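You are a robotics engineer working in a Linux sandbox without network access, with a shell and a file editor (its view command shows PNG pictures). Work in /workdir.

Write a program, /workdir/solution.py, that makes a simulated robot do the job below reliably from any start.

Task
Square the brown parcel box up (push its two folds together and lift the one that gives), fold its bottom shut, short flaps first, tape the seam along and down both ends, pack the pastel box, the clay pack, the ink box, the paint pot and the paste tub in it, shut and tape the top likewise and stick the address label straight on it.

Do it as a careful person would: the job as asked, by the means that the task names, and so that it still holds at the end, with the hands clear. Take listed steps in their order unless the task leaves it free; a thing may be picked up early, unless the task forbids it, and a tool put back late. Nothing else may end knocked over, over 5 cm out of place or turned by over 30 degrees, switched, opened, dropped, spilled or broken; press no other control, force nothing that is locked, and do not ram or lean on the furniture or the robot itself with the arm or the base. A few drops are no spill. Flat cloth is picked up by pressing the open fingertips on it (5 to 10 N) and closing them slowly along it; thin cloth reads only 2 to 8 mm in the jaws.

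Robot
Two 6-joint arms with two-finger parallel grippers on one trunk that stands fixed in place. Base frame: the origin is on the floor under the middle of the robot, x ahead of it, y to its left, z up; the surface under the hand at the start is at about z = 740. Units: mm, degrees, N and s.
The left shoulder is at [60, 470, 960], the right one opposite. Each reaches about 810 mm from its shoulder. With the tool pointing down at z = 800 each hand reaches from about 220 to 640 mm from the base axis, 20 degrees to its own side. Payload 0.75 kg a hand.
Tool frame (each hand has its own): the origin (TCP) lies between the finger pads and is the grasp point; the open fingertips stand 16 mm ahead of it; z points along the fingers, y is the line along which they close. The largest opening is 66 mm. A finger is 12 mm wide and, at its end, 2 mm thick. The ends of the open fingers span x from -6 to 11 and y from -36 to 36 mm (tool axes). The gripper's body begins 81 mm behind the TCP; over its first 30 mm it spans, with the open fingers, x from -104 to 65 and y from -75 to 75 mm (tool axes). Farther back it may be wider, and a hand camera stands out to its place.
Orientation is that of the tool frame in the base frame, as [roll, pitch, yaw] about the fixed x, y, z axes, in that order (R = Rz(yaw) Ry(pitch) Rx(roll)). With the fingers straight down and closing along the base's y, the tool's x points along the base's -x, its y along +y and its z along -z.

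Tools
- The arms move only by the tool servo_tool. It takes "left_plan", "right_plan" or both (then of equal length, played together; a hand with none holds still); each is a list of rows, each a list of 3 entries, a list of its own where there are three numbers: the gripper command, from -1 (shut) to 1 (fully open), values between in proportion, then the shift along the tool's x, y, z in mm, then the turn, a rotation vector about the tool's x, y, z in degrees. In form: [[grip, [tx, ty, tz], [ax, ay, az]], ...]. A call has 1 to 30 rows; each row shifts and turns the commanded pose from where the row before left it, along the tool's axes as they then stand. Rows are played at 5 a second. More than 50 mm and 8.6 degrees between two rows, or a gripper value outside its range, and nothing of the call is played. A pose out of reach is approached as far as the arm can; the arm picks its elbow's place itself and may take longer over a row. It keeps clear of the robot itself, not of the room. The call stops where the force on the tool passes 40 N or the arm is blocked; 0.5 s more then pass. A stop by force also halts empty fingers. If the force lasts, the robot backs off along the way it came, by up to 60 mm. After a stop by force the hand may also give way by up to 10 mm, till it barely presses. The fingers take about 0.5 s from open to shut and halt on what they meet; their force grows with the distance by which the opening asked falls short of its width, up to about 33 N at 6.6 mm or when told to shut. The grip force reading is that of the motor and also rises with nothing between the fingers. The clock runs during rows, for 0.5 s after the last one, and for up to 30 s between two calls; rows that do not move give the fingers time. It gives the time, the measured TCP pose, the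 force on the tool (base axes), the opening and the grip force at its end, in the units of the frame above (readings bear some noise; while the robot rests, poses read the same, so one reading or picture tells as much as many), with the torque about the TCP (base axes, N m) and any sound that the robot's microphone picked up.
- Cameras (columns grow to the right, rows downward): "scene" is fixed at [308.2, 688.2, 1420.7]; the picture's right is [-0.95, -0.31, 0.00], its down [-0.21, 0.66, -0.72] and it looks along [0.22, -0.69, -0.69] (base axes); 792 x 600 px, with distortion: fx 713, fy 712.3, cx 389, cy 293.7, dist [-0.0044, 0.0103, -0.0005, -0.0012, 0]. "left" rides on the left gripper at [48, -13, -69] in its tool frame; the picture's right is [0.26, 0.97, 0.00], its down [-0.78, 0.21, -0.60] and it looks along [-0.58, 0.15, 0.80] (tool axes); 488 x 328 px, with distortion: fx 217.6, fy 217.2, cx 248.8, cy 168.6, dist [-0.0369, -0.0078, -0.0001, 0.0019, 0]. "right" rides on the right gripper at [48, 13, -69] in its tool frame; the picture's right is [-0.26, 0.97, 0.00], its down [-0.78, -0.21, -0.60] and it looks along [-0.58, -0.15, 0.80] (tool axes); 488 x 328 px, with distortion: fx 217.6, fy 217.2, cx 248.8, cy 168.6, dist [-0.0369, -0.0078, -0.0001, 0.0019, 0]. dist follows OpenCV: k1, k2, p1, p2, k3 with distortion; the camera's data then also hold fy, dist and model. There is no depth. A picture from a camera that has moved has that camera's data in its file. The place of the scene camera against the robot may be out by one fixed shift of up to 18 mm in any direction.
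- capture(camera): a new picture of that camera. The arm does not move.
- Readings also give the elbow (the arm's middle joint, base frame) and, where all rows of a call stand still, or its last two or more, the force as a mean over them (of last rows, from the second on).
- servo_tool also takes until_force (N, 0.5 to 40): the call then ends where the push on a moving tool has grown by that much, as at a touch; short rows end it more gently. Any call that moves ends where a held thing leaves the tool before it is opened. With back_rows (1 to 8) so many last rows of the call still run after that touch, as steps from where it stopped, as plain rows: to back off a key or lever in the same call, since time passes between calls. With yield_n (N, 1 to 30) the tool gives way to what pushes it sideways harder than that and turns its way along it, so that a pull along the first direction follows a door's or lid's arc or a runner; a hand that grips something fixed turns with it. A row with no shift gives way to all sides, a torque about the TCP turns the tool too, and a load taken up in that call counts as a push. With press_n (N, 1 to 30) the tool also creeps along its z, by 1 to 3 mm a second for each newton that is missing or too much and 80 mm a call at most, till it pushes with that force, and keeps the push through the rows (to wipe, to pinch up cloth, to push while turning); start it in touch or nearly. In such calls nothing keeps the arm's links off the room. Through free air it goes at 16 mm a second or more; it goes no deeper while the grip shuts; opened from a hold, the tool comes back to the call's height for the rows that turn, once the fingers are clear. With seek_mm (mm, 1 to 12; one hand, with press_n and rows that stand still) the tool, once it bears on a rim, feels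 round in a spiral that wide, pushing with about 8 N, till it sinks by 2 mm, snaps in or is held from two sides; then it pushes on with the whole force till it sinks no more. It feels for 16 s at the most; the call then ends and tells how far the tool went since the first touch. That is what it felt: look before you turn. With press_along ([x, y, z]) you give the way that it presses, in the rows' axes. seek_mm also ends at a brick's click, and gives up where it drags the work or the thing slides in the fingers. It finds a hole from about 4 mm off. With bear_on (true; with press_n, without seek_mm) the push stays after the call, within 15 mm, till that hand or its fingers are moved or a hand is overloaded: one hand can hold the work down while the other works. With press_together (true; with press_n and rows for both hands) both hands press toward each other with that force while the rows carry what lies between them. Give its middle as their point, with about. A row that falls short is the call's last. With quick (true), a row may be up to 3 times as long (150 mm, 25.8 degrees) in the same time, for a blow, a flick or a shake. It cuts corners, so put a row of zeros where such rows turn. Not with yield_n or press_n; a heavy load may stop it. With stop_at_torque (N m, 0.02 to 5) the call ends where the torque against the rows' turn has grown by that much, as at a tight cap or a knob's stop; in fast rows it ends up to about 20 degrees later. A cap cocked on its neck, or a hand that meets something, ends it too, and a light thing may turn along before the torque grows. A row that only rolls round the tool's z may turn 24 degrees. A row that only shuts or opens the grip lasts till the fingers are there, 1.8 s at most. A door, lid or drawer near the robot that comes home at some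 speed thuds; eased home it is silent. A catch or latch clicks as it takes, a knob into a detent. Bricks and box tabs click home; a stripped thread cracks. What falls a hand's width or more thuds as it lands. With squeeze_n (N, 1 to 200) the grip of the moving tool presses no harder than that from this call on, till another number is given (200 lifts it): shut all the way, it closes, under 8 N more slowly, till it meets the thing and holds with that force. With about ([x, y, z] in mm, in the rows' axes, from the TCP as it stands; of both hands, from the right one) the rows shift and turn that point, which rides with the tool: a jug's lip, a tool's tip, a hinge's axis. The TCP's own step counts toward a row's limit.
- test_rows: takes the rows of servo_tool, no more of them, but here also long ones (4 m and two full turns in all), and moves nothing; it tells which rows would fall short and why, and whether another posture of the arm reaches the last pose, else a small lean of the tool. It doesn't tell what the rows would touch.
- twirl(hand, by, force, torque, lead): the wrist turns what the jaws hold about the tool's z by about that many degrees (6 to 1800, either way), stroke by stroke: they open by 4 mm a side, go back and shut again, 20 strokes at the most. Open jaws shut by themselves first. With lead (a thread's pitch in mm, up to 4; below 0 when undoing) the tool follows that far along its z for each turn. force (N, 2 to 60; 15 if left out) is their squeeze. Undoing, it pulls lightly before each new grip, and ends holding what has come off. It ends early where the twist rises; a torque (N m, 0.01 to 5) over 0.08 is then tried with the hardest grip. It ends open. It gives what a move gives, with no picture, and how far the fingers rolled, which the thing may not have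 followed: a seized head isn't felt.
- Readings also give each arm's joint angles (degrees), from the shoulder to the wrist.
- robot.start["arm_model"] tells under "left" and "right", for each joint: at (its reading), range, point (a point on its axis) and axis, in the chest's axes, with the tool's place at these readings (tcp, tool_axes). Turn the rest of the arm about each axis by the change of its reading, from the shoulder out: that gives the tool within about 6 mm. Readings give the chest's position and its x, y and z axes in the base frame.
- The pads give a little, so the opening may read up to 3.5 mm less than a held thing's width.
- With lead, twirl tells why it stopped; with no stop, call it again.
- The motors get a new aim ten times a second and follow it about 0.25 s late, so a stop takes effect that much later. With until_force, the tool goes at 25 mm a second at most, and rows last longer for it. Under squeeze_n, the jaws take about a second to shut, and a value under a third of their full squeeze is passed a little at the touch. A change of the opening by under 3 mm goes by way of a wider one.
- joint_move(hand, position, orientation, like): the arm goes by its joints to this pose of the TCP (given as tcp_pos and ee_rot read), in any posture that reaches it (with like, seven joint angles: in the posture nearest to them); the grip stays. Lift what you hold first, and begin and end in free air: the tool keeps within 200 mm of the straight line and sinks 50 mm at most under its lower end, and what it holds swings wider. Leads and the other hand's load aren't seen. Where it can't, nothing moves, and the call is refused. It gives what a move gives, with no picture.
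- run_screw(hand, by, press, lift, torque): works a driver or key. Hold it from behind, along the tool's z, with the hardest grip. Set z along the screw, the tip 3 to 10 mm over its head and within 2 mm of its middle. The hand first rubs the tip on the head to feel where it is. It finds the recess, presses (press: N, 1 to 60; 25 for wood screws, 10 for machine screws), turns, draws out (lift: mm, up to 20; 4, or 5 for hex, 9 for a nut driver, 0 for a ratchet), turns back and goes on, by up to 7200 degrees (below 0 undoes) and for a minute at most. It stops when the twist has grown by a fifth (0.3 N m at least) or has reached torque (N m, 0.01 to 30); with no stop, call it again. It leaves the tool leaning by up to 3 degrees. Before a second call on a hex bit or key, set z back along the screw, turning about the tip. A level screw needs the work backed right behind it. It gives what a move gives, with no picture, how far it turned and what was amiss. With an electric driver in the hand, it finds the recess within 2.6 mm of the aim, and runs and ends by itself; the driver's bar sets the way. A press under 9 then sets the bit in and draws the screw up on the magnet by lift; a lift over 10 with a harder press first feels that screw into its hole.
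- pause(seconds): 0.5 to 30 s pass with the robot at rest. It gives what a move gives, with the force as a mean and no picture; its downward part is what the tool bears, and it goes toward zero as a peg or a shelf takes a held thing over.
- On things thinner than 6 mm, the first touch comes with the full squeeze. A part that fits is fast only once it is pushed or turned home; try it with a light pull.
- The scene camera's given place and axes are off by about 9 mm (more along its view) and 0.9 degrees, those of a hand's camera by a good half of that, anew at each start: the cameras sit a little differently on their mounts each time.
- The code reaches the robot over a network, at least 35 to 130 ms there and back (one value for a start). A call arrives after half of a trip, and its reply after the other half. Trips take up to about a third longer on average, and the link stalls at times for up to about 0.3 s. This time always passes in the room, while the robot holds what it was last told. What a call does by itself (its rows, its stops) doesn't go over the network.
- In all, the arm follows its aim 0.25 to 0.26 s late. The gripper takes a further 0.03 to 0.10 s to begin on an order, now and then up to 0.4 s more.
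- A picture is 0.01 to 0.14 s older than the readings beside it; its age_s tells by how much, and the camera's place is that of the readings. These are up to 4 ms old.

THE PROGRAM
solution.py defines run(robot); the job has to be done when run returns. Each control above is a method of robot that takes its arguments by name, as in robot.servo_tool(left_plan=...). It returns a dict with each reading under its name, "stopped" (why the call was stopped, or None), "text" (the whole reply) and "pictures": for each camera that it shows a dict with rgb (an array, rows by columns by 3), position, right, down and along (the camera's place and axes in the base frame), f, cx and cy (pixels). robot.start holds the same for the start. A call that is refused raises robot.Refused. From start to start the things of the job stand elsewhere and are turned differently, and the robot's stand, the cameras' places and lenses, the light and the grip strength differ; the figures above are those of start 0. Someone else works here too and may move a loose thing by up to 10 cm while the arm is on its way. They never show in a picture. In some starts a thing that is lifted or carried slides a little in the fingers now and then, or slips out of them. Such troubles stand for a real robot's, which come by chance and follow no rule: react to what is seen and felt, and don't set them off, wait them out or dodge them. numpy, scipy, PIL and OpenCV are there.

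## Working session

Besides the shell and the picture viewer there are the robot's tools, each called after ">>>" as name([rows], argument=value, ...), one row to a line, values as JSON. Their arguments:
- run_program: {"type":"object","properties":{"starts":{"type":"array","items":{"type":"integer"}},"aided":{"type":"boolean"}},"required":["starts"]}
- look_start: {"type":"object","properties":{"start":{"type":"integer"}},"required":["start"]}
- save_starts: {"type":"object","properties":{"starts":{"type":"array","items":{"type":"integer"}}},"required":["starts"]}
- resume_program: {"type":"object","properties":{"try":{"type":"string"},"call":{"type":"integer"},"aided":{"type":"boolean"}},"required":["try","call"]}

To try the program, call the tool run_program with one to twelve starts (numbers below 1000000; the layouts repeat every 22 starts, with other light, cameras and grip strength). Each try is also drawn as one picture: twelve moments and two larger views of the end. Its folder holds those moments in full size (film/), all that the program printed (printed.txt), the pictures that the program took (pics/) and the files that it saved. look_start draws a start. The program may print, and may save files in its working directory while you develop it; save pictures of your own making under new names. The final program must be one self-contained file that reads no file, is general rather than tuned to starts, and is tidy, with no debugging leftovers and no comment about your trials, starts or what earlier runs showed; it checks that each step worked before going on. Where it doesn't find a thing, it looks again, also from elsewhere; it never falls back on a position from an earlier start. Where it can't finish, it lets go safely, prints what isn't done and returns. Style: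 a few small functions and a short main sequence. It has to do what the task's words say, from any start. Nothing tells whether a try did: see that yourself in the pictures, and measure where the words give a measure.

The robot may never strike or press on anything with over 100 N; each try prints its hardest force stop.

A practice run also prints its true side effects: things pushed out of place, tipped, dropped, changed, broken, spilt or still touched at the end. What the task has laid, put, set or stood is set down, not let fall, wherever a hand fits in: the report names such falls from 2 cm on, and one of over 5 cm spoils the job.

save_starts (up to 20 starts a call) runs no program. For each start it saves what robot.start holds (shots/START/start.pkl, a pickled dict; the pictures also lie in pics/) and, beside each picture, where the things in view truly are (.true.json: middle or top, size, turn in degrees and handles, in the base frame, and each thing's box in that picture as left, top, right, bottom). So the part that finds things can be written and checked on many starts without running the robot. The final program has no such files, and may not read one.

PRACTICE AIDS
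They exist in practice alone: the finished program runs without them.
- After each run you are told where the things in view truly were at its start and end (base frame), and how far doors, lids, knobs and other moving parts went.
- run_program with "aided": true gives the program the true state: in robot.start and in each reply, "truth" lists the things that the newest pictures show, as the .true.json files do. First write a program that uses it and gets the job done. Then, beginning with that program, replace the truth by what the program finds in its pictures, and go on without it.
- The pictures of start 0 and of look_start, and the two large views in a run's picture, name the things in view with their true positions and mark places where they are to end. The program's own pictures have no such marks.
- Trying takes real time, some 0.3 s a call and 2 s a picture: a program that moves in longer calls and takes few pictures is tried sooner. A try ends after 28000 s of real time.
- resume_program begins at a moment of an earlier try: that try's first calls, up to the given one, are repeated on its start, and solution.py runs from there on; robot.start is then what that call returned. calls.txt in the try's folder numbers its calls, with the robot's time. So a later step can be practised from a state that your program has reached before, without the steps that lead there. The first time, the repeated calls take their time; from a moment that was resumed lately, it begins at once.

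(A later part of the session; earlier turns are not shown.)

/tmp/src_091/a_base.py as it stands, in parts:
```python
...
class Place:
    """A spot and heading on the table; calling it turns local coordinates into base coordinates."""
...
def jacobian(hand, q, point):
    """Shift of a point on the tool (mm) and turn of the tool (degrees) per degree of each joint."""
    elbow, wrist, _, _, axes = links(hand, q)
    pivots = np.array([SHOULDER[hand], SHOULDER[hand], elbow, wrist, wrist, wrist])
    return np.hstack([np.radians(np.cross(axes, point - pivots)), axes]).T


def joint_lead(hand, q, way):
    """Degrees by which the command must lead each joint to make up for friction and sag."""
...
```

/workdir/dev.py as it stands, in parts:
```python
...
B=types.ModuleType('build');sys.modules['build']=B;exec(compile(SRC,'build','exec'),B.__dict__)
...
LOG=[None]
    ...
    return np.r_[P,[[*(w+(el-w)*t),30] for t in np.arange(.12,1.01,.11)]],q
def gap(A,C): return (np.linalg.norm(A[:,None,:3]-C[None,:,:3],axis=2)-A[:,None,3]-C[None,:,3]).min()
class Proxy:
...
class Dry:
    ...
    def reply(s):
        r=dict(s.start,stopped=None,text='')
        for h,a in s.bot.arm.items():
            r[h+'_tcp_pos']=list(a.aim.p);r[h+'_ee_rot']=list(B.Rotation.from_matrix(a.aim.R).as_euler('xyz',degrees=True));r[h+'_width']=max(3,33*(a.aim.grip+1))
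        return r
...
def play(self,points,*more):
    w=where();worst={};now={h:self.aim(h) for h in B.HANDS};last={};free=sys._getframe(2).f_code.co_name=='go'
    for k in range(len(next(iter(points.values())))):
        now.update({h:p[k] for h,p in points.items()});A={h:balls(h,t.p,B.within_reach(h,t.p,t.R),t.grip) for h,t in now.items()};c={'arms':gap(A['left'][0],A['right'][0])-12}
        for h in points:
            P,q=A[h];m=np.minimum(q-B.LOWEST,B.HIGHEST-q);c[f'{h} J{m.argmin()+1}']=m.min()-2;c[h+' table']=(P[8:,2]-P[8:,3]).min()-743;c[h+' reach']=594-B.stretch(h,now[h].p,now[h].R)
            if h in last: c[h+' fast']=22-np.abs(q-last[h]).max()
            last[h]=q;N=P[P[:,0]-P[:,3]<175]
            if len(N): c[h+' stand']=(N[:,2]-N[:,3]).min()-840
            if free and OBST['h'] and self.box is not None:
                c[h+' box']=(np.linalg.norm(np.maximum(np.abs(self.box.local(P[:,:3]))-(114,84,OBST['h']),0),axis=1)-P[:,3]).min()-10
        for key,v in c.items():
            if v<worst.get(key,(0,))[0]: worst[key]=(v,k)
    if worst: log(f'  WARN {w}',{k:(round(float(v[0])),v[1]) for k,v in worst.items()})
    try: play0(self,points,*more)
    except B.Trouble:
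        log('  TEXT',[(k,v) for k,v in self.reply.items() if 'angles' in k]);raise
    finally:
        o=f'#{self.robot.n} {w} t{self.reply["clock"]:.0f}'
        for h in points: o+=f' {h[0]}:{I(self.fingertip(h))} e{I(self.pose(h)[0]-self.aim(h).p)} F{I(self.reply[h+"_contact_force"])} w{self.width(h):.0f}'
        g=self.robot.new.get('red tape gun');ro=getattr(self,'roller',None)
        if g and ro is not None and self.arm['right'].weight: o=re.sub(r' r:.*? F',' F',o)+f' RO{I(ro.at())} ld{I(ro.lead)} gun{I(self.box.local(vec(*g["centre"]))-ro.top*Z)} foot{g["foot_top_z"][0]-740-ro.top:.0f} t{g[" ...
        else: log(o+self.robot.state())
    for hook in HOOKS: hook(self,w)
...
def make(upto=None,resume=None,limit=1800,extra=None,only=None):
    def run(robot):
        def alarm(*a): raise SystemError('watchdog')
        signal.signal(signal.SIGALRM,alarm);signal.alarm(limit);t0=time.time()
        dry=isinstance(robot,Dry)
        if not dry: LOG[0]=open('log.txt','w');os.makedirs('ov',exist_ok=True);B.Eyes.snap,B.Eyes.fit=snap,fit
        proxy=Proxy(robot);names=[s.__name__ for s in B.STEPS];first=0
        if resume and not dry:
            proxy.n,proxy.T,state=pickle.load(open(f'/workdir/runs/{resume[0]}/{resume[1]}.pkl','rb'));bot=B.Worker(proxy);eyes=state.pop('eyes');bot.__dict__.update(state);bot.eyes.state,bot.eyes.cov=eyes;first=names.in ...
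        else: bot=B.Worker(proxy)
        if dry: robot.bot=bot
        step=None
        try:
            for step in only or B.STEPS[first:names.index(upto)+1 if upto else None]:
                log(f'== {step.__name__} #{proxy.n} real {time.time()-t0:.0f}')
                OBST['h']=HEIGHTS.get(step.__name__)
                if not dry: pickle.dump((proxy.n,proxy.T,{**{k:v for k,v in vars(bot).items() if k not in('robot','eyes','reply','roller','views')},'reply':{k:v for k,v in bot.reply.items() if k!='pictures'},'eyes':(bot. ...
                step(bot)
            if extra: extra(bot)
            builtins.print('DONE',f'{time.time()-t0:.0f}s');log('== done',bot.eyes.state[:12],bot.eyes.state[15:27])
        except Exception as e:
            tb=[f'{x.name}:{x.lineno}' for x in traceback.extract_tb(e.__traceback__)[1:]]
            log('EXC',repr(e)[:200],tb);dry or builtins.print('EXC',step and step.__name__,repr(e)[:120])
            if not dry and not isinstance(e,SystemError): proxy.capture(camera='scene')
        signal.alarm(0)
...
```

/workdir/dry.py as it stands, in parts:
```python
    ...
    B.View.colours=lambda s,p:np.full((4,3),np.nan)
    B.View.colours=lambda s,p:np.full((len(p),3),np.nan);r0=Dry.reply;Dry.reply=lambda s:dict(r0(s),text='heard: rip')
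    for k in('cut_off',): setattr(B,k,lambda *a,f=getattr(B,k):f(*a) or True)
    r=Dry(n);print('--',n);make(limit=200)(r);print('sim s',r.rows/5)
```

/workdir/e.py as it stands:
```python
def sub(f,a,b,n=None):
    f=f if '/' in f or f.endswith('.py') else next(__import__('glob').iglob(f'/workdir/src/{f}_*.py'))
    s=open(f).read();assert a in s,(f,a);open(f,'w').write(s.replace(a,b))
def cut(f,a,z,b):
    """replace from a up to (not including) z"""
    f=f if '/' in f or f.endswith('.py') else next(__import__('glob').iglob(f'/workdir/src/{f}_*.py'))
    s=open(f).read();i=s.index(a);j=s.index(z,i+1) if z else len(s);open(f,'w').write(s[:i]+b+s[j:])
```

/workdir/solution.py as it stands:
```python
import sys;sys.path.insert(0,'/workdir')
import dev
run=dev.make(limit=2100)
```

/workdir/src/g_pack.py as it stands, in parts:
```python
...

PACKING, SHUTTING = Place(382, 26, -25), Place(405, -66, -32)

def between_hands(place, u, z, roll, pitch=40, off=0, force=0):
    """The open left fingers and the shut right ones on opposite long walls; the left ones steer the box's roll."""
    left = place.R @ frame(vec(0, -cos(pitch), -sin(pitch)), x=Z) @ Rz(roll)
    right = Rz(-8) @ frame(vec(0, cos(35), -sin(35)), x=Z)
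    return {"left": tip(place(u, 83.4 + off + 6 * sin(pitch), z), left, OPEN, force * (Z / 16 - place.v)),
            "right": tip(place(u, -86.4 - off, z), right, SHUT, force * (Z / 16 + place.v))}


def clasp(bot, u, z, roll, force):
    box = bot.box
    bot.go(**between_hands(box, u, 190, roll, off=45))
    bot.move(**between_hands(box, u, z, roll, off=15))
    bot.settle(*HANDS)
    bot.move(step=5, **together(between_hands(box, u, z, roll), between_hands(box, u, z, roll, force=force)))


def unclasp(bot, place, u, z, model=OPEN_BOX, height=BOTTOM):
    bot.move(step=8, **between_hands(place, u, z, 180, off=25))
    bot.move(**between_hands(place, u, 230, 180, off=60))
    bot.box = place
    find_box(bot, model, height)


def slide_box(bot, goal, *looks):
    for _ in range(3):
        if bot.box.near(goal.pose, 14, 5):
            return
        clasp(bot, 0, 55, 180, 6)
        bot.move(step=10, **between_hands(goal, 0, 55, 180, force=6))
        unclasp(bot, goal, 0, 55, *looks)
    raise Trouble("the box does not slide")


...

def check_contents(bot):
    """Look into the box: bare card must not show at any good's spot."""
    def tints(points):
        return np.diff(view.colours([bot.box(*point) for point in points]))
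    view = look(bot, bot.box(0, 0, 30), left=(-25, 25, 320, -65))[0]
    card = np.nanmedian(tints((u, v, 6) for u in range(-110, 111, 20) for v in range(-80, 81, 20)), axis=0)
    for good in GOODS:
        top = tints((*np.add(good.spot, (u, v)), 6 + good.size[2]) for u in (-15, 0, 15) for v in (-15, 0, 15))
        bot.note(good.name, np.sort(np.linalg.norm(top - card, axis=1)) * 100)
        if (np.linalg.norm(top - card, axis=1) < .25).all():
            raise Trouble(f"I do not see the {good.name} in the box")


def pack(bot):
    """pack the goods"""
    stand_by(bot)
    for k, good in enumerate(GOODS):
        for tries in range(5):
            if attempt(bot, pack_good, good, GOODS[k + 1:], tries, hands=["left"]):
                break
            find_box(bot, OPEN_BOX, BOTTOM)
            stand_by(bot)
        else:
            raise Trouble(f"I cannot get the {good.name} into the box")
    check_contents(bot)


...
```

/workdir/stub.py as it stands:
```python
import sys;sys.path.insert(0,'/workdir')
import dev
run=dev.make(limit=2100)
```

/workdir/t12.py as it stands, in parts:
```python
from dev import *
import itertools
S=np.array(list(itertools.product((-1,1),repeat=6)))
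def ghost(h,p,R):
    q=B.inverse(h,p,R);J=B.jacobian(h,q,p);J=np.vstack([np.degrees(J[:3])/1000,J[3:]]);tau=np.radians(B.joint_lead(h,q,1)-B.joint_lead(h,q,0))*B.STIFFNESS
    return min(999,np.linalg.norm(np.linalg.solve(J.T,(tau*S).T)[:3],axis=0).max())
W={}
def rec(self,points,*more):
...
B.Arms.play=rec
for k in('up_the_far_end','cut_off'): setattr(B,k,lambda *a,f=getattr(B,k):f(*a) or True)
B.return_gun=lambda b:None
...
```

```bash
cd /workdir; python3 - <<'E'
from e import *
cut('g','def check_contents','def pack(bot)','')
sub('g','    check_contents(bot)\n','')
sub('dry.py',";r0=Dry.reply;Dry.reply=lambda s:dict(r0(s),text='heard: rip')","")
sub('dev.py',"r=dict(s.start,stopped=None,text='')","r=dict(s.start,stopped=None,text='heard: rip')")
sub('dev.py',"extract_tb(e.__traceback__)[1:]]","extract_tb(e.__traceback__)[1:9]]")
sub('t12.py',"for k in('up_the_far_end','cut_off')","for k in('cut_off',)")
sub('stub.py','2100','2700')
E
NOMALLOC=1 python3 dry.py 14 1 20 8 2>&1 | cut -c1-200 | head -30; cp stub.py solution.py
```

```text
-- 14
 WARN unclasp:2 {'left reach': (-3 4)}
 WARN clasp:2 {'left reach': (0 26)}
DONE 6s
sim s 783.3
-- 1
 WARN unclasp:2 {'left reach': (-3 4)}
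 WARN clasp:2 {'left reach': (0 26)}
DONE 6s
sim s 786.8
-- 20
 WARN unclasp:2 {'left reach': (-3 4)}
 WARN clasp:2 {'left reach': (0 26)}
DONE 7s
sim s 813.7
-- 8
 WARN unclasp:2 {'left reach': (-3 4)}
 WARN clasp:2 {'left reach': (0 26)}
DONE 7s
sim s 813.5
```

```bash
cd /workdir; python3 - <<'E'
from e import *
sub('dev.py',"def gap(A,C)","""import itertools
SG=np.array(list(itertools.product((-1,1),repeat=6)))
def ghost(h,p,q):
    J=B.jacobian(h,q,p);J=np.vstack([np.degrees(J[:3])/1000,J[3:]]);tau=np.radians(B.joint_lead(h,q,1)-B.joint_lead(h,q,0))*B.STIFFNESS
    return min(999,np.linalg.norm((np.linalg.pinv(J.T)@(tau*SG).T)[:3],axis=0).max())
def gap(A,C)""")
sub('dev.py',"            if h in last:","            if not LOG[0]: c[h+' ghost']=40-ghost(h,now[h].p,q)\n            if h in last:")
sub('g',"between_hands(place, u, 230, 180, off=60)","between_hands(place, u, 220, 180, 32, off=70)")
sub('g',"between_hands(box, u, 190, roll, off=45)","between_hands(box, u, 190, roll, 35, off=45)")
E
NOMALLOC=1 python3 dry.py 14 20 2>&1 | cut -c1-100 | head -60
```

```text
-- 14
 WARN shear:5 {'left ghost': (0 18)}
 WARN shear:12 {'right ghost': (-2 13)}
 WARN clasp:2 {'left ghost': (-3 15)}
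 WARN clasp:3 {'left ghost': (0 0)}
 WARN turn_over:4 {'left ghost': (0 3)}
 WARN pick_good:6 {'left ghost': (-1 19)}
 WARN pick_good:14 {'left ghost': (-4 3)}
 WARN pick_good:16 {'left ghost': (-4 0)}
 WARN pick_good:19 {'left ghost': (-5 1)}
 WARN pick_good:20 {'left ghost': (-14 6)}
 WARN put_in:5 {'left ghost': (-7 0)}
 WARN pick_good:6 {'left ghost': (-9 4)}
 WARN pick_good:7 {'left ghost': (-3 0)}
 WARN pick_good:20 {'left ghost': (-9 6)}
 WARN put_in:5 {'left ghost': (-8 0)}
 WARN put_in:6 {'left ghost': (-18 1)}
 WARN put_in:8 {'left ghost': (-22 9)}
 WARN put_in:11 {'left ghost': (-6 0)}
 WARN put_in:18 {'left ghost': (-6 0)}
 WARN put_in:19 {'left ghost': (-22 4)}
 WARN look:2 {'left ghost': (-1 0)}
 WARN pick_good:6 {'left ghost': (-7 18)}
 WARN pick_good:7 {'left ghost': (-2 0)}
 WARN pick_good:20 {'left ghost': (-8 7)}
 WARN put_in:5 {'left ghost': (-7 0)}
 WARN put_in:6 {'left ghost': (-18 1)}
 WARN put_in:8 {'left ghost': (-13 0)}
 WARN put_in:19 {'left ghost': (-18 14)}
 WARN slide_box:5 {'left ghost': (-3 10)}
 WARN unclasp:1 {'left ghost': (-3 0)}
 WARN unclasp:2 {'left ghost': (-20 4)}
 WARN look:2 {'left ghost': (-13 0)}
 WARN clasp:2 {'left ghost': (-21 26)}
 WARN clasp:3 {'left ghost': (-13 0)}
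 WARN clasp:5 {'left ghost': (-9 2)}
DONE 8s
sim s 783.1
-- 20
 WARN shear:5 {'left ghost': (0 18)}
 WARN shear:12 {'right ghost': (-2 13)}
 WARN clasp:2 {'left ghost': (-3 15)}
 WARN clasp:3 {'left ghost': (0 0)}
 WARN turn_over:4 {'left ghost': (0 3)}
 WARN pick_good:6 {'left ghost': (-7 8)}
 WARN pick_good:7 {'left ghost': (-3 0)}
 WARN put_in:5 {'left ghost': (-3 6)}
 WARN put_in:6 {'left ghost': (-18 1)}
 WARN put_in:8 {'left ghost': (-22 9)}
 WARN put_in:11 {'left ghost': (-6 0)}
 WARN put_in:18 {'left ghost': (-6 0)}
 WARN put_in:19 {'left ghost': (-22 4)}
 WARN look:2 {'left ghost': (-1 0)}
 WARN put_in:5 {'left ghost': (-3 6)}
 WARN put_in:6 {'left ghost': (-18 1)}
 WARN put_in:8 {'left ghost': (-13 0)}
 WARN put_in:19 {'left ghost': (-18 14)}
 WARN slide_box:5 {'left ghost': (-3 10)}
 WARN unclasp:1 {'left ghost': (-3 0)}
 WARN unclasp:2 {'left ghost': (-20 4)}
```

```bash
cd /workdir; python3 - <<'E'
from e import *
sub('dev.py',"=40-ghost","=(42 if self.arm[h].weight else 63)-ghost")
sub('g',"clasp(bot, 0, 55, 180, 6)","clasp(bot, -15, 55, 180, 6)")
sub('g',"between_hands(goal, 0, 55, 180, force=6)","between_hands(goal, -15, 55, 180, force=6)")
sub('g',"unclasp(bot, goal, 0, 55,","unclasp(bot, goal, -15, 55,")
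sub('g','Place(405, -66, -32)','Place(403, -62, -31)')
E
NOMALLOC=1 python3 dry.py 14 20 2>&1 | cut -c1-100 | head -30
```

```text
-- 14
DONE 8s
sim s 782.1
-- 20
DONE 8s
sim s 812.5
```

>>> run_program(starts=[48,51,53,54,58,61,64,45,47,52,57,62], aided=true)

```text
start 48: the program ran to its end; ended at 1032 s after 551 calls; force stops 0; side effects: none; picture: runs/092_start48/film.png
truly, at the start (base frame, mm): brown parcel box middle [496.0, -61.0, 742.0], turned -79.0 degrees; pastel box middle [565.0, 387.0, 757.0], turned 47.0 degrees; brown parcel box inside top [457.0, -69.0, 823.0], turned -79.0 degrees; clay pack middle [592.0, 299.0, 760.0], turned 47.0 degrees; ink box middle [647.0, 241.0, 773.0], turned 47.0 degrees; paint pot middle [664.0, 376.0, 769.0], turned 137.0 degrees; paste tub middle [712.0, 310.0, 764.0], turned 137.0 degrees; address label middle [715.0, -209.0, 815.0], turned -94.0 degrees; brown parcel box front bottom flap middle [411.0, -78.0, 742.0], turned to 0.0 degrees (shut 90.0, open 0.0); brown parcel box left bottom flap middle [409.0, -47.0, 748.0], turned to 0.0 degrees (shut 90.0, open 0.0); brown parcel box back bottom flap middle [443.0, -235.0, 751.0], turned to 0.0 degrees (shut 90.0, open 0.0); brown parcel box left wall middle [490.0, -31.0, 748.0], turned to 2.0 degrees (shut 90.0, open 0.0); brown parcel box back wall middle [527.0, -218.0, 751.0], turned to 178.0 degrees (shut 90.0, open 0.0); brown parcel box left top flap middle [571.0, -15.0, 748.0], turned to 0.0 degrees (shut 90.0, open 0.0); brown parcel box front top flap middle [581.0, -44.0, 742.0], turned to 0.0 degrees (shut 90.0, open 0.0); brown parcel box back top flap middle [612.0, -201.0, 751.0], turned to 0.0 degrees (shut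 90.0, open 0.0)
truly, at the end (base frame, mm): brown parcel box middle [409.0, 113.0, 787.0], turned -4.0 degrees; address label middle [407.0, -10.0, 835.0], turned -94.0 degrees; brown parcel box front top flap middle [406.0, 72.0, 833.0], turned to 90.2 degrees (shut 90.0, open 0.0); red tape gun middle [511.0, -420.0, 769.0], turned -3.0 degrees; brown parcel box left top flap middle [333.0, 37.0, 829.0], turned to 90.0 degrees (shut 90.0, open 0.0); brown parcel box left wall middle [293.0, 40.0, 787.0], turned to 88.9 degrees (shut 90.0, open 0.0); brown parcel box back wall middle [399.0, -50.0, 787.0], turned to 91.1 degrees (shut 90.0, open 0.0); brown parcel box back top flap middle [403.0, -10.0, 833.0], turned to 90.3 degrees (shut 90.0, open 0.0); brown parcel box right top flap middle [475.0, 25.0, 829.0], turned to 90.0 degrees (shut 90.0, open 0.0); goods tray middle [623.0, 332.0, 745.0], turned 47.0 degrees; brown parcel box right wall middle [516.0, 23.0, 787.0], turned to 88.9 degrees (shut 90.0, open 0.0)
truly, parts that move: brown parcel box front bottom flap turns from 90 (shut) to 0 (open) degrees: 0 at the start, -4 to 90.3 on the way, 90 at the end; brown parcel box left bottom flap turns from 90 (shut) to 0 (open) degrees: 0 at the start, 0 to 122.4 on the way, 89.7 at the end; brown parcel box back bottom flap turns from 90 (shut) to 0 (open) degrees: 0 at the start, -9.7 to 90.3 on the way, 90 at the end; brown parcel box left wall turns from 90 (shut) to 0 (open) degrees: 2 at the start, 2 to 123.6 on the way, 88.9 at the end; brown parcel box back wall turns from 90 (shut) to 0 (open) degrees: 178 at the start, 56.4 to 178 on the way, 91.1 at the end; brown parcel box left top flap turns from 90 (shut) to 0 (open) degrees: 0 at the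 start, -0.4 to 112.7 on the way, 90 at the end; brown parcel box front top flap turns from 90 (shut) to 0 (open) degrees: 0 at the start, -5.6 to 90.3 on the way, 90.2 at the end; brown parcel box back top flap turns from 90 (shut) to 0 (open) degrees: 0 at the start, -3.2 to 90.3 on the way, 90.3 at the end
DONE 1670s

start 51: the program ran to its end; ended at 251 s after 131 calls; force stops 1, the hardest at 40 N; side effects: pc carton front bottom is still touched; pc carton back bottom is still touched; picture: runs/092_start51/film.png
truly, at the start (base frame, mm): brown parcel box middle [480.0, -32.0, 742.0], turned -86.0 degrees; pastel box middle [655.0, 228.0, 757.0], turned -121.0 degrees; brown parcel box inside top [440.0, -35.0, 823.0], turned -86.0 degrees; clay pack middle [610.0, 309.0, 760.0], turned -121.0 degrees; ink box middle [544.0, 354.0, 773.0], turned -121.0 degrees; paint pot middle [555.0, 219.0, 769.0], turned -31.0 degrees; paste tub middle [495.0, 273.0, 764.0], turned -31.0 degrees; address label middle [721.0, -197.0, 815.0], turned -86.0 degrees; brown parcel box left bottom flap middle [395.0, -8.0, 748.0], turned to 0.0 degrees (shut 90.0, open 0.0); brown parcel box front bottom flap middle [393.0, -39.0, 742.0], turned to 0.0 degrees (shut 90.0, open 0.0); brown parcel box back bottom flap middle [405.0, -198.0, 751.0], turned to 0.0 degrees (shut 90.0, open 0.0); brown parcel box left wall middle [477.0, -2.0, 748.0], turned to 2.0 degrees (shut 90.0, open 0.0); brown parcel box back wall middle [492.0, -192.0, 751.0], turned to 178.0 degrees (shut 90.0, open 0.0); brown parcel box left top flap middle [560.0, 4.0, 748.0], turned to 0.0 degrees (shut 90.0, open 0.0); brown parcel box front top flap middle [566.0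, -26.0, 742.0], turned to 0.0 degrees (shut 90.0, open 0.0); brown parcel box back top flap middle [578.0, -185.0, 751.0], turned to 0.0 degrees (shut 90.0, open 0.0)
truly, at the end (base frame, mm): brown parcel box middle [430.0, -14.0, 868.0], turned 160.0 degrees; pastel box middle [655.0, 228.0, 757.0], turned -121.0 degrees; brown parcel box inside top [402.0, -91.0, 907.0], turned 160.0 degrees; clay pack middle [610.0, 309.0, 760.0], turned -121.0 degrees; ink box middle [544.0, 354.0, 773.0], turned -121.0 degrees; paint pot middle [555.0, 219.0, 769.0], turned -31.0 degrees; paste tub middle [495.0, 273.0, 764.0], turned -31.0 degrees; address label middle [721.0, -197.0, 815.0], turned -86.0 degrees; brown parcel box back bottom flap middle [366.0, -166.0, 953.0], turned to -1.1 degrees (shut 90.0, open 0.0); brown parcel box front bottom flap middle [426.0, -24.0, 953.0], turned to 14.0 degrees (shut 90.0, open 0.0); brown parcel box right bottom flap middle [328.0, -66.0, 923.0], turned to 68.2 degrees (shut 90.0, open 0.0); brown parcel box left bottom flap middle [471.0, -115.0, 888.0], turned to 121.4 degrees (shut 90.0, open 0.0); brown parcel box right wall middle [293.0, -52.0, 866.0], turned to 87.0 degrees (shut 90.0, open 0.0); brown parcel box back wall middle [367.0, -165.0, 867.0], turned to 92.9 degrees (shut 90.0, open 0.0); brown parcel box left wall middle [504.0, -128.0, 868.0], turned to 87.1 degrees (shut 90.0, open 0.0); brown parcel box front top flap middle [431.0, -15.0, 781.0], turned to 0.9 degrees (shut 90.0, open 0.0)
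truly, parts that move: brown parcel box left bottom flap turns from 90 (shut) to 0 (open) degrees: 0 at the start, 0 to 122.6 on the way, 121.4 at the end; brown parcel box front bottom flap turns from 90 (shut) to 0 (open) degrees: 0 at the start, -4 to 14.2 on the way, 14 at the end; brown parcel box back bottom flap turns from 90 (shut) to 0 (open) degrees: 0 at the start, -9.2 to 1.6 on the way, -1.1 at the end; brown parcel box left wall turns from 90 (shut) to 0 (open) degrees: 2 at the start, 2 to 124.2 on the way, 87.1 at the end; brown parcel box back wall turns from 90 (shut) to 0 (open) degrees: 178 at the start, 55.8 to 178 on the way, 92.9 at the end; brown parcel box left top flap turns from 90 (shut) to 0 (open) degrees: 0 at the start, 0 to 0 on the way, 0 at the end; brown parcel box front top flap turns from 90 (shut) to 0 (open) degrees: 0 at the start, -10.6 to 0.9 on the way, 0.9 at the end; brown parcel box back top flap turns from 90 (shut) to 0 (open) degrees: 0 at the start, -1.6 to 0 on the way, -0.8 at the end
EXC fold_bottom Trouble('stopped in row 14 (right hand): the force on the tool passed its limit at 40 N (the readings are from after the

start 53: the program ran to its end; ended at 888 s after 484 calls; force stops 0; side effects: none; picture: runs/092_start53/film.png
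truly, at the start (base frame, mm): brown parcel box middle [412.0, -66.0, 742.0], turned -73.0 degrees; pastel box middle [615.0, 277.0, 757.0], turned -116.0 degrees; brown parcel box inside top [374.0, -78.0, 823.0], turned -73.0 degrees; clay pack middle [563.0, 353.0, 760.0], turned -116.0 degrees; ink box middle [493.0, 392.0, 773.0], turned -116.0 degrees; paint pot middle [517.0, 258.0, 769.0], turned -26.0 degrees; paste tub middle [451.0, 306.0, 764.0], turned -26.0 degrees; address label middle [691.0, -213.0, 815.0], turned -101.0 degrees; brown parcel box left bottom flap middle [325.0, -62.0, 748.0], turned to 0.0 degrees (shut 90.0, open 0.0); brown parcel box front bottom flap middle [330.0, -92.0, 742.0], turned to 0.0 degrees (shut 90.0, open 0.0); brown parcel box left wall middle [403.0, -37.0, 748.0], turned to 2.0 degrees (shut 90.0, open 0.0); brown parcel box left top flap middle [482.0, -13.0, 748.0], turned to 0.0 degrees (shut 90.0, open 0.0); brown parcel box back bottom flap middle [377.0, -244.0, 751.0], turned to 0.0 degrees (shut 90.0, open 0.0); brown parcel box front top flap middle [495.0, -40.0, 742.0], turned to 0.0 degrees (shut 90.0, open 0.0); brown parcel box back wall middle [460.0, -219.0, 751.0], turned to 178.0 degrees (shut 90.0, open 0.0); brown parcel box back top flap middle [542.0, -193.0, 751.0], turned to 0.0 degrees (shut 90.0, open 0.0)
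truly, at the end (base frame, mm): brown parcel box middle [446.0, 12.0, 787.0], turned -31.0 degrees; address label middle [691.0, -213.0, 815.0], turned -101.0 degrees; brown parcel box right top flap middle [467.0, -97.0, 829.0], turned to 90.0 degrees (shut 90.0, open 0.0); brown parcel box back top flap middle [386.0, -96.0, 833.0], turned to 90.0 degrees (shut 90.0, open 0.0); brown parcel box right wall middle [502.0, -117.0, 787.0], turned to 88.5 degrees (shut 90.0, open 0.0); brown parcel box back wall middle [366.0, -131.0, 787.0], turned to 91.5 degrees (shut 90.0, open 0.0); brown parcel box front top flap middle [425.0, -23.0, 833.0], turned to 90.3 degrees (shut 90.0, open 0.0); brown parcel box left top flap middle [345.0, -23.0, 829.0], turned to 90.0 degrees (shut 90.0, open 0.0); brown parcel box left wall middle [310.0, -3.0, 787.0], turned to 88.5 degrees (shut 90.0, open 0.0); red tape gun middle [480.0, -420.0, 769.0], turned -5.0 degrees; label feeder middle [717.0, -218.0, 777.0], turned -101.0 degrees; goods tray middle [543.0, 312.0, 745.0], turned -116.0 degrees
truly, parts that move: brown parcel box left bottom flap turns from 90 (shut) to 0 (open) degrees: 0 at the start, 0 to 120.3 on the way, 89.7 at the end; brown parcel box front bottom flap turns from 90 (shut) to 0 (open) degrees: 0 at the start, -4.5 to 90.3 on the way, 90 at the end; brown parcel box left wall turns from 90 (shut) to 0 (open) degrees: 2 at the start, 2 to 123.3 on the way, 88.5 at the end; brown parcel box left top flap turns from 90 (shut) to 0 (open) degrees: 0 at the start, -0.1 to 112.1 on the way, 90 at the end; brown parcel box back bottom flap turns from 90 (shut) to 0 (open) degrees: 0 at the start, -11.1 to 90.3 on the way, 90 at the end; brown parcel box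 front top flap turns from 90 (shut) to 0 (open) degrees: 0 at the start, -1.5 to 90.3 on the way, 90.3 at the end; brown parcel box back wall turns from 90 (shut) to 0 (open) degrees: 178 at the start, 56.7 to 178 on the way, 91.5 at the end; brown parcel box back top flap turns from 90 (shut) to 0 (open) degrees: 0 at the start, -3.8 to 90.3 on the way, 90 at the end
EXC tape_top Trouble('a hand fell short')

start 54: the program ran to its end; ended at 1027 s after 548 calls; force stops 0; side effects: none; picture: runs/092_start54/film.png
truly, at the start (base frame, mm): brown parcel box middle [430.0, -58.0, 742.0], turned -95.0 degrees; pastel box middle [539.0, 251.0, 757.0], turned -106.0 degrees; brown parcel box inside top [390.0, -55.0, 823.0], turned -95.0 degrees; clay pack middle [475.0, 317.0, 760.0], turned -106.0 degrees; ink box middle [399.0, 345.0, 773.0], turned -106.0 degrees; paint pot middle [445.0, 216.0, 769.0], turned -16.0 degrees; paste tub middle [373.0, 253.0, 764.0], turned -16.0 degrees; address label middle [679.0, -230.0, 815.0], turned -90.0 degrees; goods tray middle [462.0, 274.0, 745.0], turned -106.0 degrees; brown parcel box front bottom flap middle [344.0, -51.0, 742.0], turned to 0.0 degrees (shut 90.0, open 0.0); brown parcel box left bottom flap middle [350.0, -21.0, 748.0], turned to 0.0 degrees (shut 90.0, open 0.0); brown parcel box back bottom flap middle [330.0, -210.0, 751.0], turned to 0.0 degrees (shut 90.0, open 0.0); brown parcel box left wall middle [432.0, -28.0, 748.0], turned to 2.0 degrees (shut 90.0, open 0.0); brown parcel box back wall middle [416.0, -217.0, 751.0], turned to 178.0 degrees (shut 90.0, open 0.0); brown parcel box left top flap middle [514.0, -35.0, 748.0], turned to 0.0 degrees (shut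 90.0, open 0.0); brown parcel box front top flap middle [516.0, -65.0, 742.0], turned to 0.0 degrees (shut 90.0, open 0.0)
truly, at the end (base frame, mm): brown parcel box middle [403.0, 121.0, 787.0], turned -6.0 degrees; address label middle [395.0, 0.0, 835.0], turned -96.0 degrees; goods tray middle [462.0, 274.0, 745.0], turned -106.0 degrees; brown parcel box front top flap middle [399.0, 81.0, 833.0], turned to 90.2 degrees (shut 90.0, open 0.0); brown parcel box left top flap middle [325.0, 48.0, 829.0], turned to 89.9 degrees (shut 90.0, open 0.0); red tape gun middle [501.0, -439.0, 769.0], turned -8.0 degrees; brown parcel box left wall middle [285.0, 52.0, 787.0], turned to 88.8 degrees (shut 90.0, open 0.0); brown parcel box back wall middle [389.0, -42.0, 787.0], turned to 91.2 degrees (shut 90.0, open 0.0); brown parcel box right top flap middle [467.0, 31.0, 829.0], turned to 89.9 degrees (shut 90.0, open 0.0); brown parcel box back top flap middle [393.0, -1.0, 833.0], turned to 90.1 degrees (shut 90.0, open 0.0); brown parcel box right wall middle [507.0, 28.0, 787.0], turned to 88.8 degrees (shut 90.0, open 0.0)
truly, parts that move: brown parcel box front bottom flap turns from 90 (shut) to 0 (open) degrees: 0 at the start, -5.1 to 90.3 on the way, 90 at the end; brown parcel box left bottom flap turns from 90 (shut) to 0 (open) degrees: 0 at the start, 0 to 119.8 on the way, 89.7 at the end; brown parcel box back bottom flap turns from 90 (shut) to 0 (open) degrees: 0 at the start, -10.5 to 90.3 on the way, 90 at the end; brown parcel box left wall turns from 90 (shut) to 0 (open) degrees: 2 at the start, 2 to 122.9 on the way, 88.8 at the end; brown parcel box back wall turns from 90 (shut) to 0 (open) degrees: 178 at the start, 57.1 to 178 on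 the way, 91.2 at the end; brown parcel box left top flap turns from 90 (shut) to 0 (open) degrees: 0 at the start, -0.9 to 112 on the way, 89.9 at the end; brown parcel box front top flap turns from 90 (shut) to 0 (open) degrees: 0 at the start, -2.4 to 90.3 on the way, 90.2 at the end; brown parcel box back top flap turns from 90 (shut) to 0 (open) degrees: 0 at the start, -8.6 to 90.3 on the way, 90.1 at the end
DONE 1624s

start 58: the program ran to its end; ended at 1354 s after 730 calls; force stops 1, the hardest at 40 N; side effects: none; picture: runs/092_start58/film.png
truly, at the start (base frame, mm): brown parcel box middle [465.0, 25.0, 742.0], turned -90.0 degrees; pastel box middle [519.0, 267.0, 757.0], turned 114.0 degrees; brown parcel box inside top [425.0, 25.0, 823.0], turned -90.0 degrees; clay pack middle [610.0, 259.0, 760.0], turned 114.0 degrees; ink box middle [685.0, 287.0, 773.0], turned 114.0 degrees; paint pot middle [568.0, 355.0, 769.0], turned -156.0 degrees; paste tub middle [647.0, 374.0, 764.0], turned -156.0 degrees; address label middle [679.0, -130.0, 815.0], turned -90.0 degrees; brown parcel box back bottom flap middle [379.0, -135.0, 751.0], turned to 0.0 degrees (shut 90.0, open 0.0); brown parcel box front bottom flap middle [379.0, 25.0, 742.0], turned to 0.0 degrees (shut 90.0, open 0.0); brown parcel box left bottom flap middle [383.0, 55.0, 748.0], turned to 0.0 degrees (shut 90.0, open 0.0); brown parcel box back wall middle [465.0, -135.0, 751.0], turned to 178.0 degrees (shut 90.0, open 0.0); brown parcel box left wall middle [465.0, 55.0, 748.0], turned to 2.0 degrees (shut 90.0, open 0.0); brown parcel box back top flap middle [551.0, -135.0, 751.0], turned to 0.0 degrees (shut 90.0, open 0.0); brown parcel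 box front top flap middle [551.0, 25.0, 742.0], turned to 0.0 degrees (shut 90.0, open 0.0); brown parcel box left top flap middle [547.0, 55.0, 748.0], turned to 0.0 degrees (shut 90.0, open 0.0)
truly, at the end (base frame, mm): brown parcel box middle [447.0, 7.0, 787.0], turned -31.0 degrees; address label middle [679.0, -130.0, 815.0], turned -90.0 degrees; brown parcel box right wall middle [502.0, -121.0, 787.0], turned to 89.3 degrees (shut 90.0, open 0.0); brown parcel box right top flap middle [467.0, -101.0, 829.0], turned to 90.0 degrees (shut 90.0, open 0.0); brown parcel box left top flap middle [345.0, -28.0, 829.0], turned to 90.0 degrees (shut 90.0, open 0.0); brown parcel box left wall middle [310.0, -8.0, 787.0], turned to 89.3 degrees (shut 90.0, open 0.0); brown parcel box back top flap middle [386.0, -100.0, 833.0], turned to 89.9 degrees (shut 90.0, open 0.0); brown parcel box front top flap middle [426.0, -28.0, 833.0], turned to 90.3 degrees (shut 90.0, open 0.0); red tape gun middle [525.0, -352.0, 769.0], turned -8.0 degrees; brown parcel box back wall middle [365.0, -135.0, 787.0], turned to 90.7 degrees (shut 90.0, open 0.0); label feeder middle [705.0, -130.0, 777.0], turned -90.0 degrees; goods tray middle [592.0, 300.0, 745.0], turned 114.0 degrees; teal t-shirt middle [674.0, -570.0, 775.0]
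truly, parts that move: brown parcel box back bottom flap turns from 90 (shut) to 0 (open) degrees: 0 at the start, -9.8 to 90.3 on the way, 90 at the end; brown parcel box front bottom flap turns from 90 (shut) to 0 (open) degrees: 0 at the start, -4.6 to 90.3 on the way, 90 at the end; brown parcel box left bottom flap turns from 90 (shut) to 0 (open) degrees: 0 at the start, 0 to 121.1 on the way, 89.7 at the end; brown parcel box back wall turns from 90 (shut) to 0 (open) degrees: 178 at the start, 55.9 to 178 on the way, 90.7 at the end; brown parcel box left wall turns from 90 (shut) to 0 (open) degrees: 2 at the start, 2 to 124.1 on the way, 89.3 at the end; brown parcel box back top flap turns from 90 (shut) to 0 (open) degrees: 0 at the start, -3.4 to 90.3 on the way, 89.9 at the end; brown parcel box front top flap turns from 90 (shut) to 0 (open) degrees: 0 at the start, -3.8 to 90.3 on the way, 90.3 at the end; brown parcel box left top flap turns from 90 (shut) to 0 (open) degrees: 0 at the start, -1 to 112.9 on the way, 90 at the end
Letting go to look again: stopped in row 3 (left hand): the force on the tool passed its limit at 40 N (the readings are from after the stop); the commanded pose is now the measured one.
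Letting go to look again: the ink box is no longer where it was.
Letting go to look again: the tape did not sound like one piece.
Letting go to look again: the tape did not sound like one piece.
EXC tape_top Trouble('a hand fell short')

start 61: the program ran to its end; ended at 557 s after 284 calls; force stops 7, the hardest at 50 N; side effects: pc gun is still touched; picture: runs/092_start61/film.png
truly, at the start (base frame, mm): brown parcel box middle [421.0, -75.0, 742.0], turned -108.0 degrees; pastel box middle [516.0, 298.0, 757.0], turned -80.0 degrees; brown parcel box inside top [384.0, -63.0, 823.0], turned -108.0 degrees; clay pack middle [429.0, 328.0, 760.0], turned -80.0 degrees; ink box middle [349.0, 320.0, 773.0], turned -80.0 degrees; paint pot middle [447.0, 225.0, 769.0], turned 10.0 degrees; paste tub middle [366.0, 226.0, 764.0], turned 10.0 degrees; address label middle [623.0, -315.0, 815.0], turned -120.0 degrees; brown parcel box back bottom flap middle [290.0, -201.0, 751.0], turned to 0.0 degrees (shut 90.0, open 0.0); brown parcel box front bottom flap middle [339.0, -48.0, 742.0], turned to 0.0 degrees (shut 90.0, open 0.0); brown parcel box left bottom flap middle [352.0, -21.0, 748.0], turned to 0.0 degrees (shut 90.0, open 0.0); brown parcel box back wall middle [372.0, -227.0, 751.0], turned to 178.0 degrees (shut 90.0, open 0.0); goods tray middle [437.0, 284.0, 745.0], turned -80.0 degrees; brown parcel box left wall middle [431.0, -46.0, 748.0], turned to 2.0 degrees (shut 90.0, open 0.0); brown parcel box right bottom flap middle [284.0, -230.0, 745.0], turned to -0.0 degrees (shut 90.0, open 0.0); brown parcel box right wall middle [363.0, -256.0, 745.0], turned to 2.0 degrees (shut 90.0, open 0.0)
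truly, at the end (base frame, mm): brown parcel box middle [466.0, 6.0, 866.0], turned 150.0 degrees; pastel box middle [516.0, 298.0, 757.0], turned -80.0 degrees; brown parcel box inside top [425.0, -65.0, 906.0], turned 150.0 degrees; clay pack middle [429.0, 328.0, 760.0], turned -80.0 degrees; ink box middle [349.0, 320.0, 773.0], turned -80.0 degrees; paint pot middle [447.0, 225.0, 769.0], turned 10.0 degrees; address label middle [623.0, -315.0, 815.0], turned -120.0 degrees; brown parcel box right bottom flap middle [365.0, -30.0, 908.0], turned to 90.0 degrees (shut 90.0, open 0.0); brown parcel box front bottom flap middle [446.0, -30.0, 912.0], turned to 90.3 degrees (shut 90.0, open 0.0); brown parcel box back bottom flap middle [407.0, -103.0, 912.0], turned to 90.2 degrees (shut 90.0, open 0.0); red tape gun middle [686.0, -222.0, 1050.0], turned 15.0 degrees; brown parcel box right wall middle [329.0, -11.0, 866.0], turned to 90.9 degrees (shut 90.0, open 0.0); brown parcel box back wall middle [387.0, -138.0, 866.0], turned to 89.1 degrees (shut 90.0, open 0.0); brown parcel box left bottom flap middle [488.0, -102.0, 908.0], turned to 90.0 degrees (shut 90.0, open 0.0); brown parcel box left wall middle [524.0, -122.0, 866.0], turned to 90.9 degrees (shut 90.0, open 0.0); brown parcel box back top flap middle [387.0, -138.0, 780.0], turned to 0.6 degrees (shut 90.0, open 0.0)
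truly, parts that move: brown parcel box back bottom flap turns from 90 (shut) to 0 (open) degrees: 0 at the start, -9.9 to 90.3 on the way, 90.2 at the end; brown parcel box front bottom flap turns from 90 (shut) to 0 (open) degrees: 0 at the start, -4 to 90.3 on the way, 90.3 at the end; brown parcel box left bottom flap turns from 90 (shut) to 0 (open) degrees: 0 at the start, -0.1 to 124.1 on the way, 90 at the end; brown parcel box back wall turns from 90 (shut) to 0 (open) degrees: 178 at the start, 56.2 to 178 on the way, 89.1 at the end; brown parcel box left wall turns from 90 (shut) to 0 (open) degrees: 2 at the start, 2 to 123.8 on the way, 90.9 at the end; brown parcel box right bottom flap turns from 90 (shut) to 0 (open) degrees: -0 at the start, -1.5 to 112.5 on the way, 90 at the end; brown parcel box right wall turns from 90 (shut) to 0 (open) degrees: 2 at the start, 2 to 123.8 on the way, 90.9 at the end; brown parcel box right top flap turns from 90 (shut) to 0 (open) degrees: -0 at the start, -0 to 0.3 on the way, 0.3 at the end
Letting go to look again: stopped in row 7 (right hand): the force on the tool passed its limit at 43 N (the readings are from after the stop); the commanded pose is now the measured one.
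Letting go to look again: stopped in row 7 (right hand): the force on the tool passed its limit at 42 N (the readings are from after the stop); the commanded pose is now the measured one.
Letting go to look again: stopped in row 7 (right hand): the force on the tool passed its limit at 50 N (the readings are from after the stop); the commanded pose is now the measured one.
Letting go to look again: stopped in row 3 (right hand): the force on the tool passed its limit at 40 N (the readings are from after the stop); the commanded pose is now the measured one.
EXC tape_bottom Trouble('stopped in row 3 (right hand): the force on the tool passed its limit at 40 N (the readings are from after the

start 64: the program ran to its end; ended at 878 s after 474 calls; force stops 4, the hardest at 43 N; side effects: pc gun is still touched; picture: runs/092_start64/film.png
truly, at the start (base frame, mm): brown parcel box middle [456.0, 25.0, 742.0], turned -101.0 degrees; pastel box middle [408.0, 384.0, 757.0], turned 18.0 degrees; brown parcel box inside top [418.0, 33.0, 823.0], turned -101.0 degrees; clay pack middle [389.0, 294.0, 760.0], turned 18.0 degrees; ink box middle [409.0, 216.0, 773.0], turned 18.0 degrees; paint pot middle [490.0, 325.0, 769.0], turned 108.0 degrees; paste tub middle [499.0, 245.0, 764.0], turned 108.0 degrees; address label middle [687.0, -177.0, 815.0], turned -62.0 degrees; brown parcel box back bottom flap middle [341.0, -115.0, 751.0], turned to 0.0 degrees (shut 90.0, open 0.0); brown parcel box front bottom flap middle [372.0, 42.0, 742.0], turned to 0.0 degrees (shut 90.0, open 0.0); brown parcel box left bottom flap middle [381.0, 70.0, 748.0], turned to 0.0 degrees (shut 90.0, open 0.0); brown parcel box back wall middle [426.0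, -132.0, 751.0], turned to 178.0 degrees (shut 90.0, open 0.0); brown parcel box right bottom flap middle [339.0, -146.0, 745.0], turned to -0.0 degrees (shut 90.0, open 0.0); brown parcel box left wall middle [462.0, 55.0, 748.0], turned to 2.0 degrees (shut 90.0, open 0.0); brown parcel box back top flap middle [510.0, -149.0, 751.0], turned to 0.0 degrees (shut 90.0, open 0.0); brown parcel box front top flap middle [541.0, 8.0, 742.0], turned to 0.0 degrees (shut 90.0, open 0.0)
truly, at the end (base frame, mm): brown parcel box middle [445.0, 13.0, 787.0], turned -31.0 degrees; clay pack middle [463.0, -61.0, 761.0], turned 13.0 degrees; address label middle [687.0, -177.0, 815.0], turned -62.0 degrees; red tape gun middle [559.0, -336.0, 773.0], turned -12.0 degrees; brown parcel box right wall middle [499.0, -115.0, 787.0], turned to 89.4 degrees (shut 90.0, open 0.0); brown parcel box back wall middle [361.0, -128.0, 787.0], turned to 90.6 degrees (shut 90.0, open 0.0); brown parcel box right top flap middle [464.0, -95.0, 829.0], turned to 90.0 degrees (shut 90.0, open 0.0); brown parcel box right bottom flap middle [464.0, -95.0, 745.0], turned to 89.7 degrees (shut 90.0, open 0.0); brown parcel box back top flap middle [382.0, -93.0, 833.0], turned to 90.0 degrees (shut 90.0, open 0.0); goods tray middle [432.0, 307.0, 745.0], turned 18.0 degrees; teal t-shirt middle [674.0, -570.0, 775.0]; label feeder middle [710.0, -165.0, 777.0], turned -62.0 degrees; brown parcel box front top flap middle [424.0, -22.0, 833.0], turned to 90.3 degrees (shut 90.0, open 0.0); brown parcel box left top flap middle [343.0, -20.0, 829.0], turned to 90.0 degrees (shut 90.0, open 0.0); brown parcel box left wall middle [308.0, 1.0, 787.0], turned to 89.4 degrees (shut 90.0, open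 0.0)
truly, parts that move: brown parcel box back bottom flap turns from 90 (shut) to 0 (open) degrees: 0 at the start, -11.3 to 90.3 on the way, 90 at the end; brown parcel box front bottom flap turns from 90 (shut) to 0 (open) degrees: 0 at the start, -4.7 to 90.3 on the way, 90 at the end; brown parcel box left bottom flap turns from 90 (shut) to 0 (open) degrees: 0 at the start, 0 to 121.6 on the way, 89.7 at the end; brown parcel box back wall turns from 90 (shut) to 0 (open) degrees: 178 at the start, 57.4 to 178 on the way, 90.6 at the end; brown parcel box right bottom flap turns from 90 (shut) to 0 (open) degrees: -0 at the start, -1.5 to 114.5 on the way, 89.7 at the end; brown parcel box left wall turns from 90 (shut) to 0 (open) degrees: 2 at the start, 2 to 122.6 on the way, 89.4 at the end; brown parcel box back top flap turns from 90 (shut) to 0 (open) degrees: 0 at the start, -5 to 90.3 on the way, 90 at the end; brown parcel box front top flap turns from 90 (shut) to 0 (open) degrees: 0 at the start, -1.5 to 90.3 on the way, 90.3 at the end
Letting go to look again: stopped in row 11 (right hand): the held thing left the tool; the commanded pose is now the measured one.
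EXC tape_top Trouble('stopped in row 11 (right hand): the held thing left the tool; the commanded pose is now the measured one')

start 45: the program ran to its end; ended at 253 s after 132 calls; force stops 1, the hardest at 44 N; side effects: pc carton front bottom is still touched; pc carton back bottom is still touched; picture: runs/092_start45/film.png
truly, at the start (base frame, mm): brown parcel box middle [467.0, 56.0, 742.0], turned -96.0 degrees; pastel box middle [410.0, 336.0, 757.0], turned 94.0 degrees; brown parcel box inside top [428.0, 60.0, 823.0], turned -96.0 degrees; clay pack middle [493.0, 296.0, 760.0], turned 94.0 degrees; ink box middle [573.0, 296.0, 773.0], turned 94.0 degrees; paint pot middle [486.0, 401.0, 769.0], turned -176.0 degrees; paste tub middle [567.0, 391.0, 764.0], turned -176.0 degrees; address label middle [705.0, -191.0, 815.0], turned -78.0 degrees; brown parcel box back bottom flap middle [364.0, -94.0, 751.0], turned to 0.0 degrees (shut 90.0, open 0.0); brown parcel box front bottom flap middle [382.0, 65.0, 742.0], turned to 0.0 degrees (shut 90.0, open 0.0); brown parcel box left bottom flap middle [389.0, 95.0, 748.0], turned to 0.0 degrees (shut 90.0, open 0.0); brown parcel box back wall middle [450.0, -103.0, 751.0], turned to 178.0 degrees (shut 90.0, open 0.0); brown parcel box left wall middle [471.0, 86.0, 748.0], turned to 2.0 degrees (shut 90.0, open 0.0); goods tray middle [490.0, 341.0, 745.0], turned 94.0 degrees; brown parcel box back top flap middle [536.0, -113.0, 751.0], turned to 0.0 degrees (shut 90.0, open 0.0); brown parcel box front top flap middle [553.0, 46.0, 742.0], turned to 0.0 degrees (shut 90.0, open 0.0)
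truly, at the end (base frame, mm): brown parcel box middle [447.0, -1.0, 867.0], turned 163.0 degrees; pastel box middle [410.0, 336.0, 757.0], turned 94.0 degrees; brown parcel box inside top [423.0, -79.0, 906.0], turned 163.0 degrees; clay pack middle [493.0, 296.0, 760.0], turned 94.0 degrees; ink box middle [573.0, 296.0, 773.0], turned 94.0 degrees; paint pot middle [486.0, 401.0, 769.0], turned -176.0 degrees; paste tub middle [567.0, 391.0, 764.0], turned -176.0 degrees; address label middle [705.0, -191.0, 815.0], turned -78.0 degrees; brown parcel box back bottom flap middle [390.0, -156.0, 952.0], turned to -1.3 degrees (shut 90.0, open 0.0); brown parcel box front bottom flap middle [443.0, -11.0, 952.0], turned to 14.9 degrees (shut 90.0, open 0.0); brown parcel box right bottom flap middle [347.0, -58.0, 922.0], turned to 69.3 degrees (shut 90.0, open 0.0); brown parcel box right wall middle [312.0, -44.0, 866.0], turned to 87.0 degrees (shut 90.0, open 0.0); brown parcel box back wall middle [391.0, -154.0, 866.0], turned to 93.0 degrees (shut 90.0, open 0.0); brown parcel box left bottom flap middle [493.0, -99.0, 888.0], turned to 120.4 degrees (shut 90.0, open 0.0); brown parcel box front top flap middle [447.0, -3.0, 781.0], turned to 4.9 degrees (shut 90.0, open 0.0); brown parcel box left wall middle [526.0, -111.0, 867.0], turned to 87.0 degrees (shut 90.0, open 0.0)
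truly, parts that move: brown parcel box back bottom flap turns from 90 (shut) to 0 (open) degrees: 0 at the start, -10 to 1.7 on the way, -1.3 at the end; brown parcel box front bottom flap turns from 90 (shut) to 0 (open) degrees: 0 at the start, -4.7 to 14.9 on the way, 14.9 at the end; brown parcel box left bottom flap turns from 90 (shut) to 0 (open) degrees: 0 at the start, 0 to 123.4 on the way, 120.4 at the end; brown parcel box back wall turns from 90 (shut) to 0 (open) degrees: 178 at the start, 57.5 to 178 on the way, 93 at the end; brown parcel box left wall turns from 90 (shut) to 0 (open) degrees: 2 at the start, 2 to 122.5 on the way, 87 at the end; brown parcel box back top flap turns from 90 (shut) to 0 (open) degrees: 0 at the start, -2.1 to 9.6 on the way, 9.6 at the end; brown parcel box front top flap turns from 90 (shut) to 0 (open) degrees: 0 at the start, -8.9 to 4.9 on the way, 4.9 at the end; brown parcel box right top flap turns from 90 (shut) to 0 (open) degrees: -0 at the start, -0 to 1.7 on the way, 1.4 at the end
EXC fold_bottom Trouble('stopped in row 11 (right hand): the force on the tool passed its limit at 44 N (the readings are from after the

start 47: the program ran to its end; ended at 1079 s after 594 calls; force stops 0; side effects: none; picture: runs/092_start47/film.png
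truly, at the start (base frame, mm): brown parcel box middle [399.0, -77.0, 742.0], turned -96.0 degrees; pastel box middle [339.0, 301.0, 757.0], turned 79.0 degrees; brown parcel box inside top [360.0, -73.0, 823.0], turned -96.0 degrees; clay pack middle [409.0, 242.0, 760.0], turned 79.0 degrees; ink box middle [487.0, 222.0, 773.0], turned 79.0 degrees; paint pot middle [429.0, 345.0, 769.0], turned 169.0 degrees; paste tub middle [505.0, 315.0, 764.0], turned 169.0 degrees; address label middle [617.0, -337.0, 815.0], turned -100.0 degrees; brown parcel box left bottom flap middle [320.0, -39.0, 748.0], turned to 0.0 degrees (shut 90.0, open 0.0); brown parcel box front bottom flap middle [313.0, -68.0, 742.0], turned to 0.0 degrees (shut 90.0, open 0.0); brown parcel box left wall middle [402.0, -47.0, 748.0], turned to 2.0 degrees (shut 90.0, open 0.0); brown parcel box back bottom flap middle [297.0, -227.0, 751.0], turned to 0.0 degrees (shut 90.0, open 0.0); brown parcel box back wall middle [383.0, -236.0, 751.0], turned to 178.0 degrees (shut 90.0, open 0.0); brown parcel box left top flap middle [484.0, -55.0, 748.0], turned to 0.0 degrees (shut 90.0, open 0.0); brown parcel box front top flap middle [485.0, -85.0, 742.0], turned to 0.0 degrees (shut 90.0, open 0.0); brown parcel box back top flap middle [469.0, -245.0, 751.0], turned to 0.0 degrees (shut 90.0, open 0.0)
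truly, at the end (base frame, mm): brown parcel box middle [400.0, 118.0, 787.0], turned -7.0 degrees; address label middle [393.0, -3.0, 835.0], turned -96.0 degrees; goods tray middle [418.0, 286.0, 745.0], turned 79.0 degrees; brown parcel box front top flap middle [396.0, 77.0, 833.0], turned to 90.2 degrees (shut 90.0, open 0.0); brown parcel box left top flap middle [321.0, 45.0, 829.0], turned to 89.9 degrees (shut 90.0, open 0.0); brown parcel box left wall middle [281.0, 49.0, 787.0], turned to 89.3 degrees (shut 90.0, open 0.0); red tape gun middle [479.0, -540.0, 769.0], turned -20.0 degrees; brown parcel box back wall middle [383.0, -45.0, 787.0], turned to 90.7 degrees (shut 90.0, open 0.0); brown parcel box right top flap middle [462.0, 28.0, 829.0], turned to 89.9 degrees (shut 90.0, open 0.0); brown parcel box back top flap middle [388.0, -5.0, 833.0], turned to 90.1 degrees (shut 90.0, open 0.0); label feeder middle [643.0, -341.0, 777.0], turned -100.0 degrees
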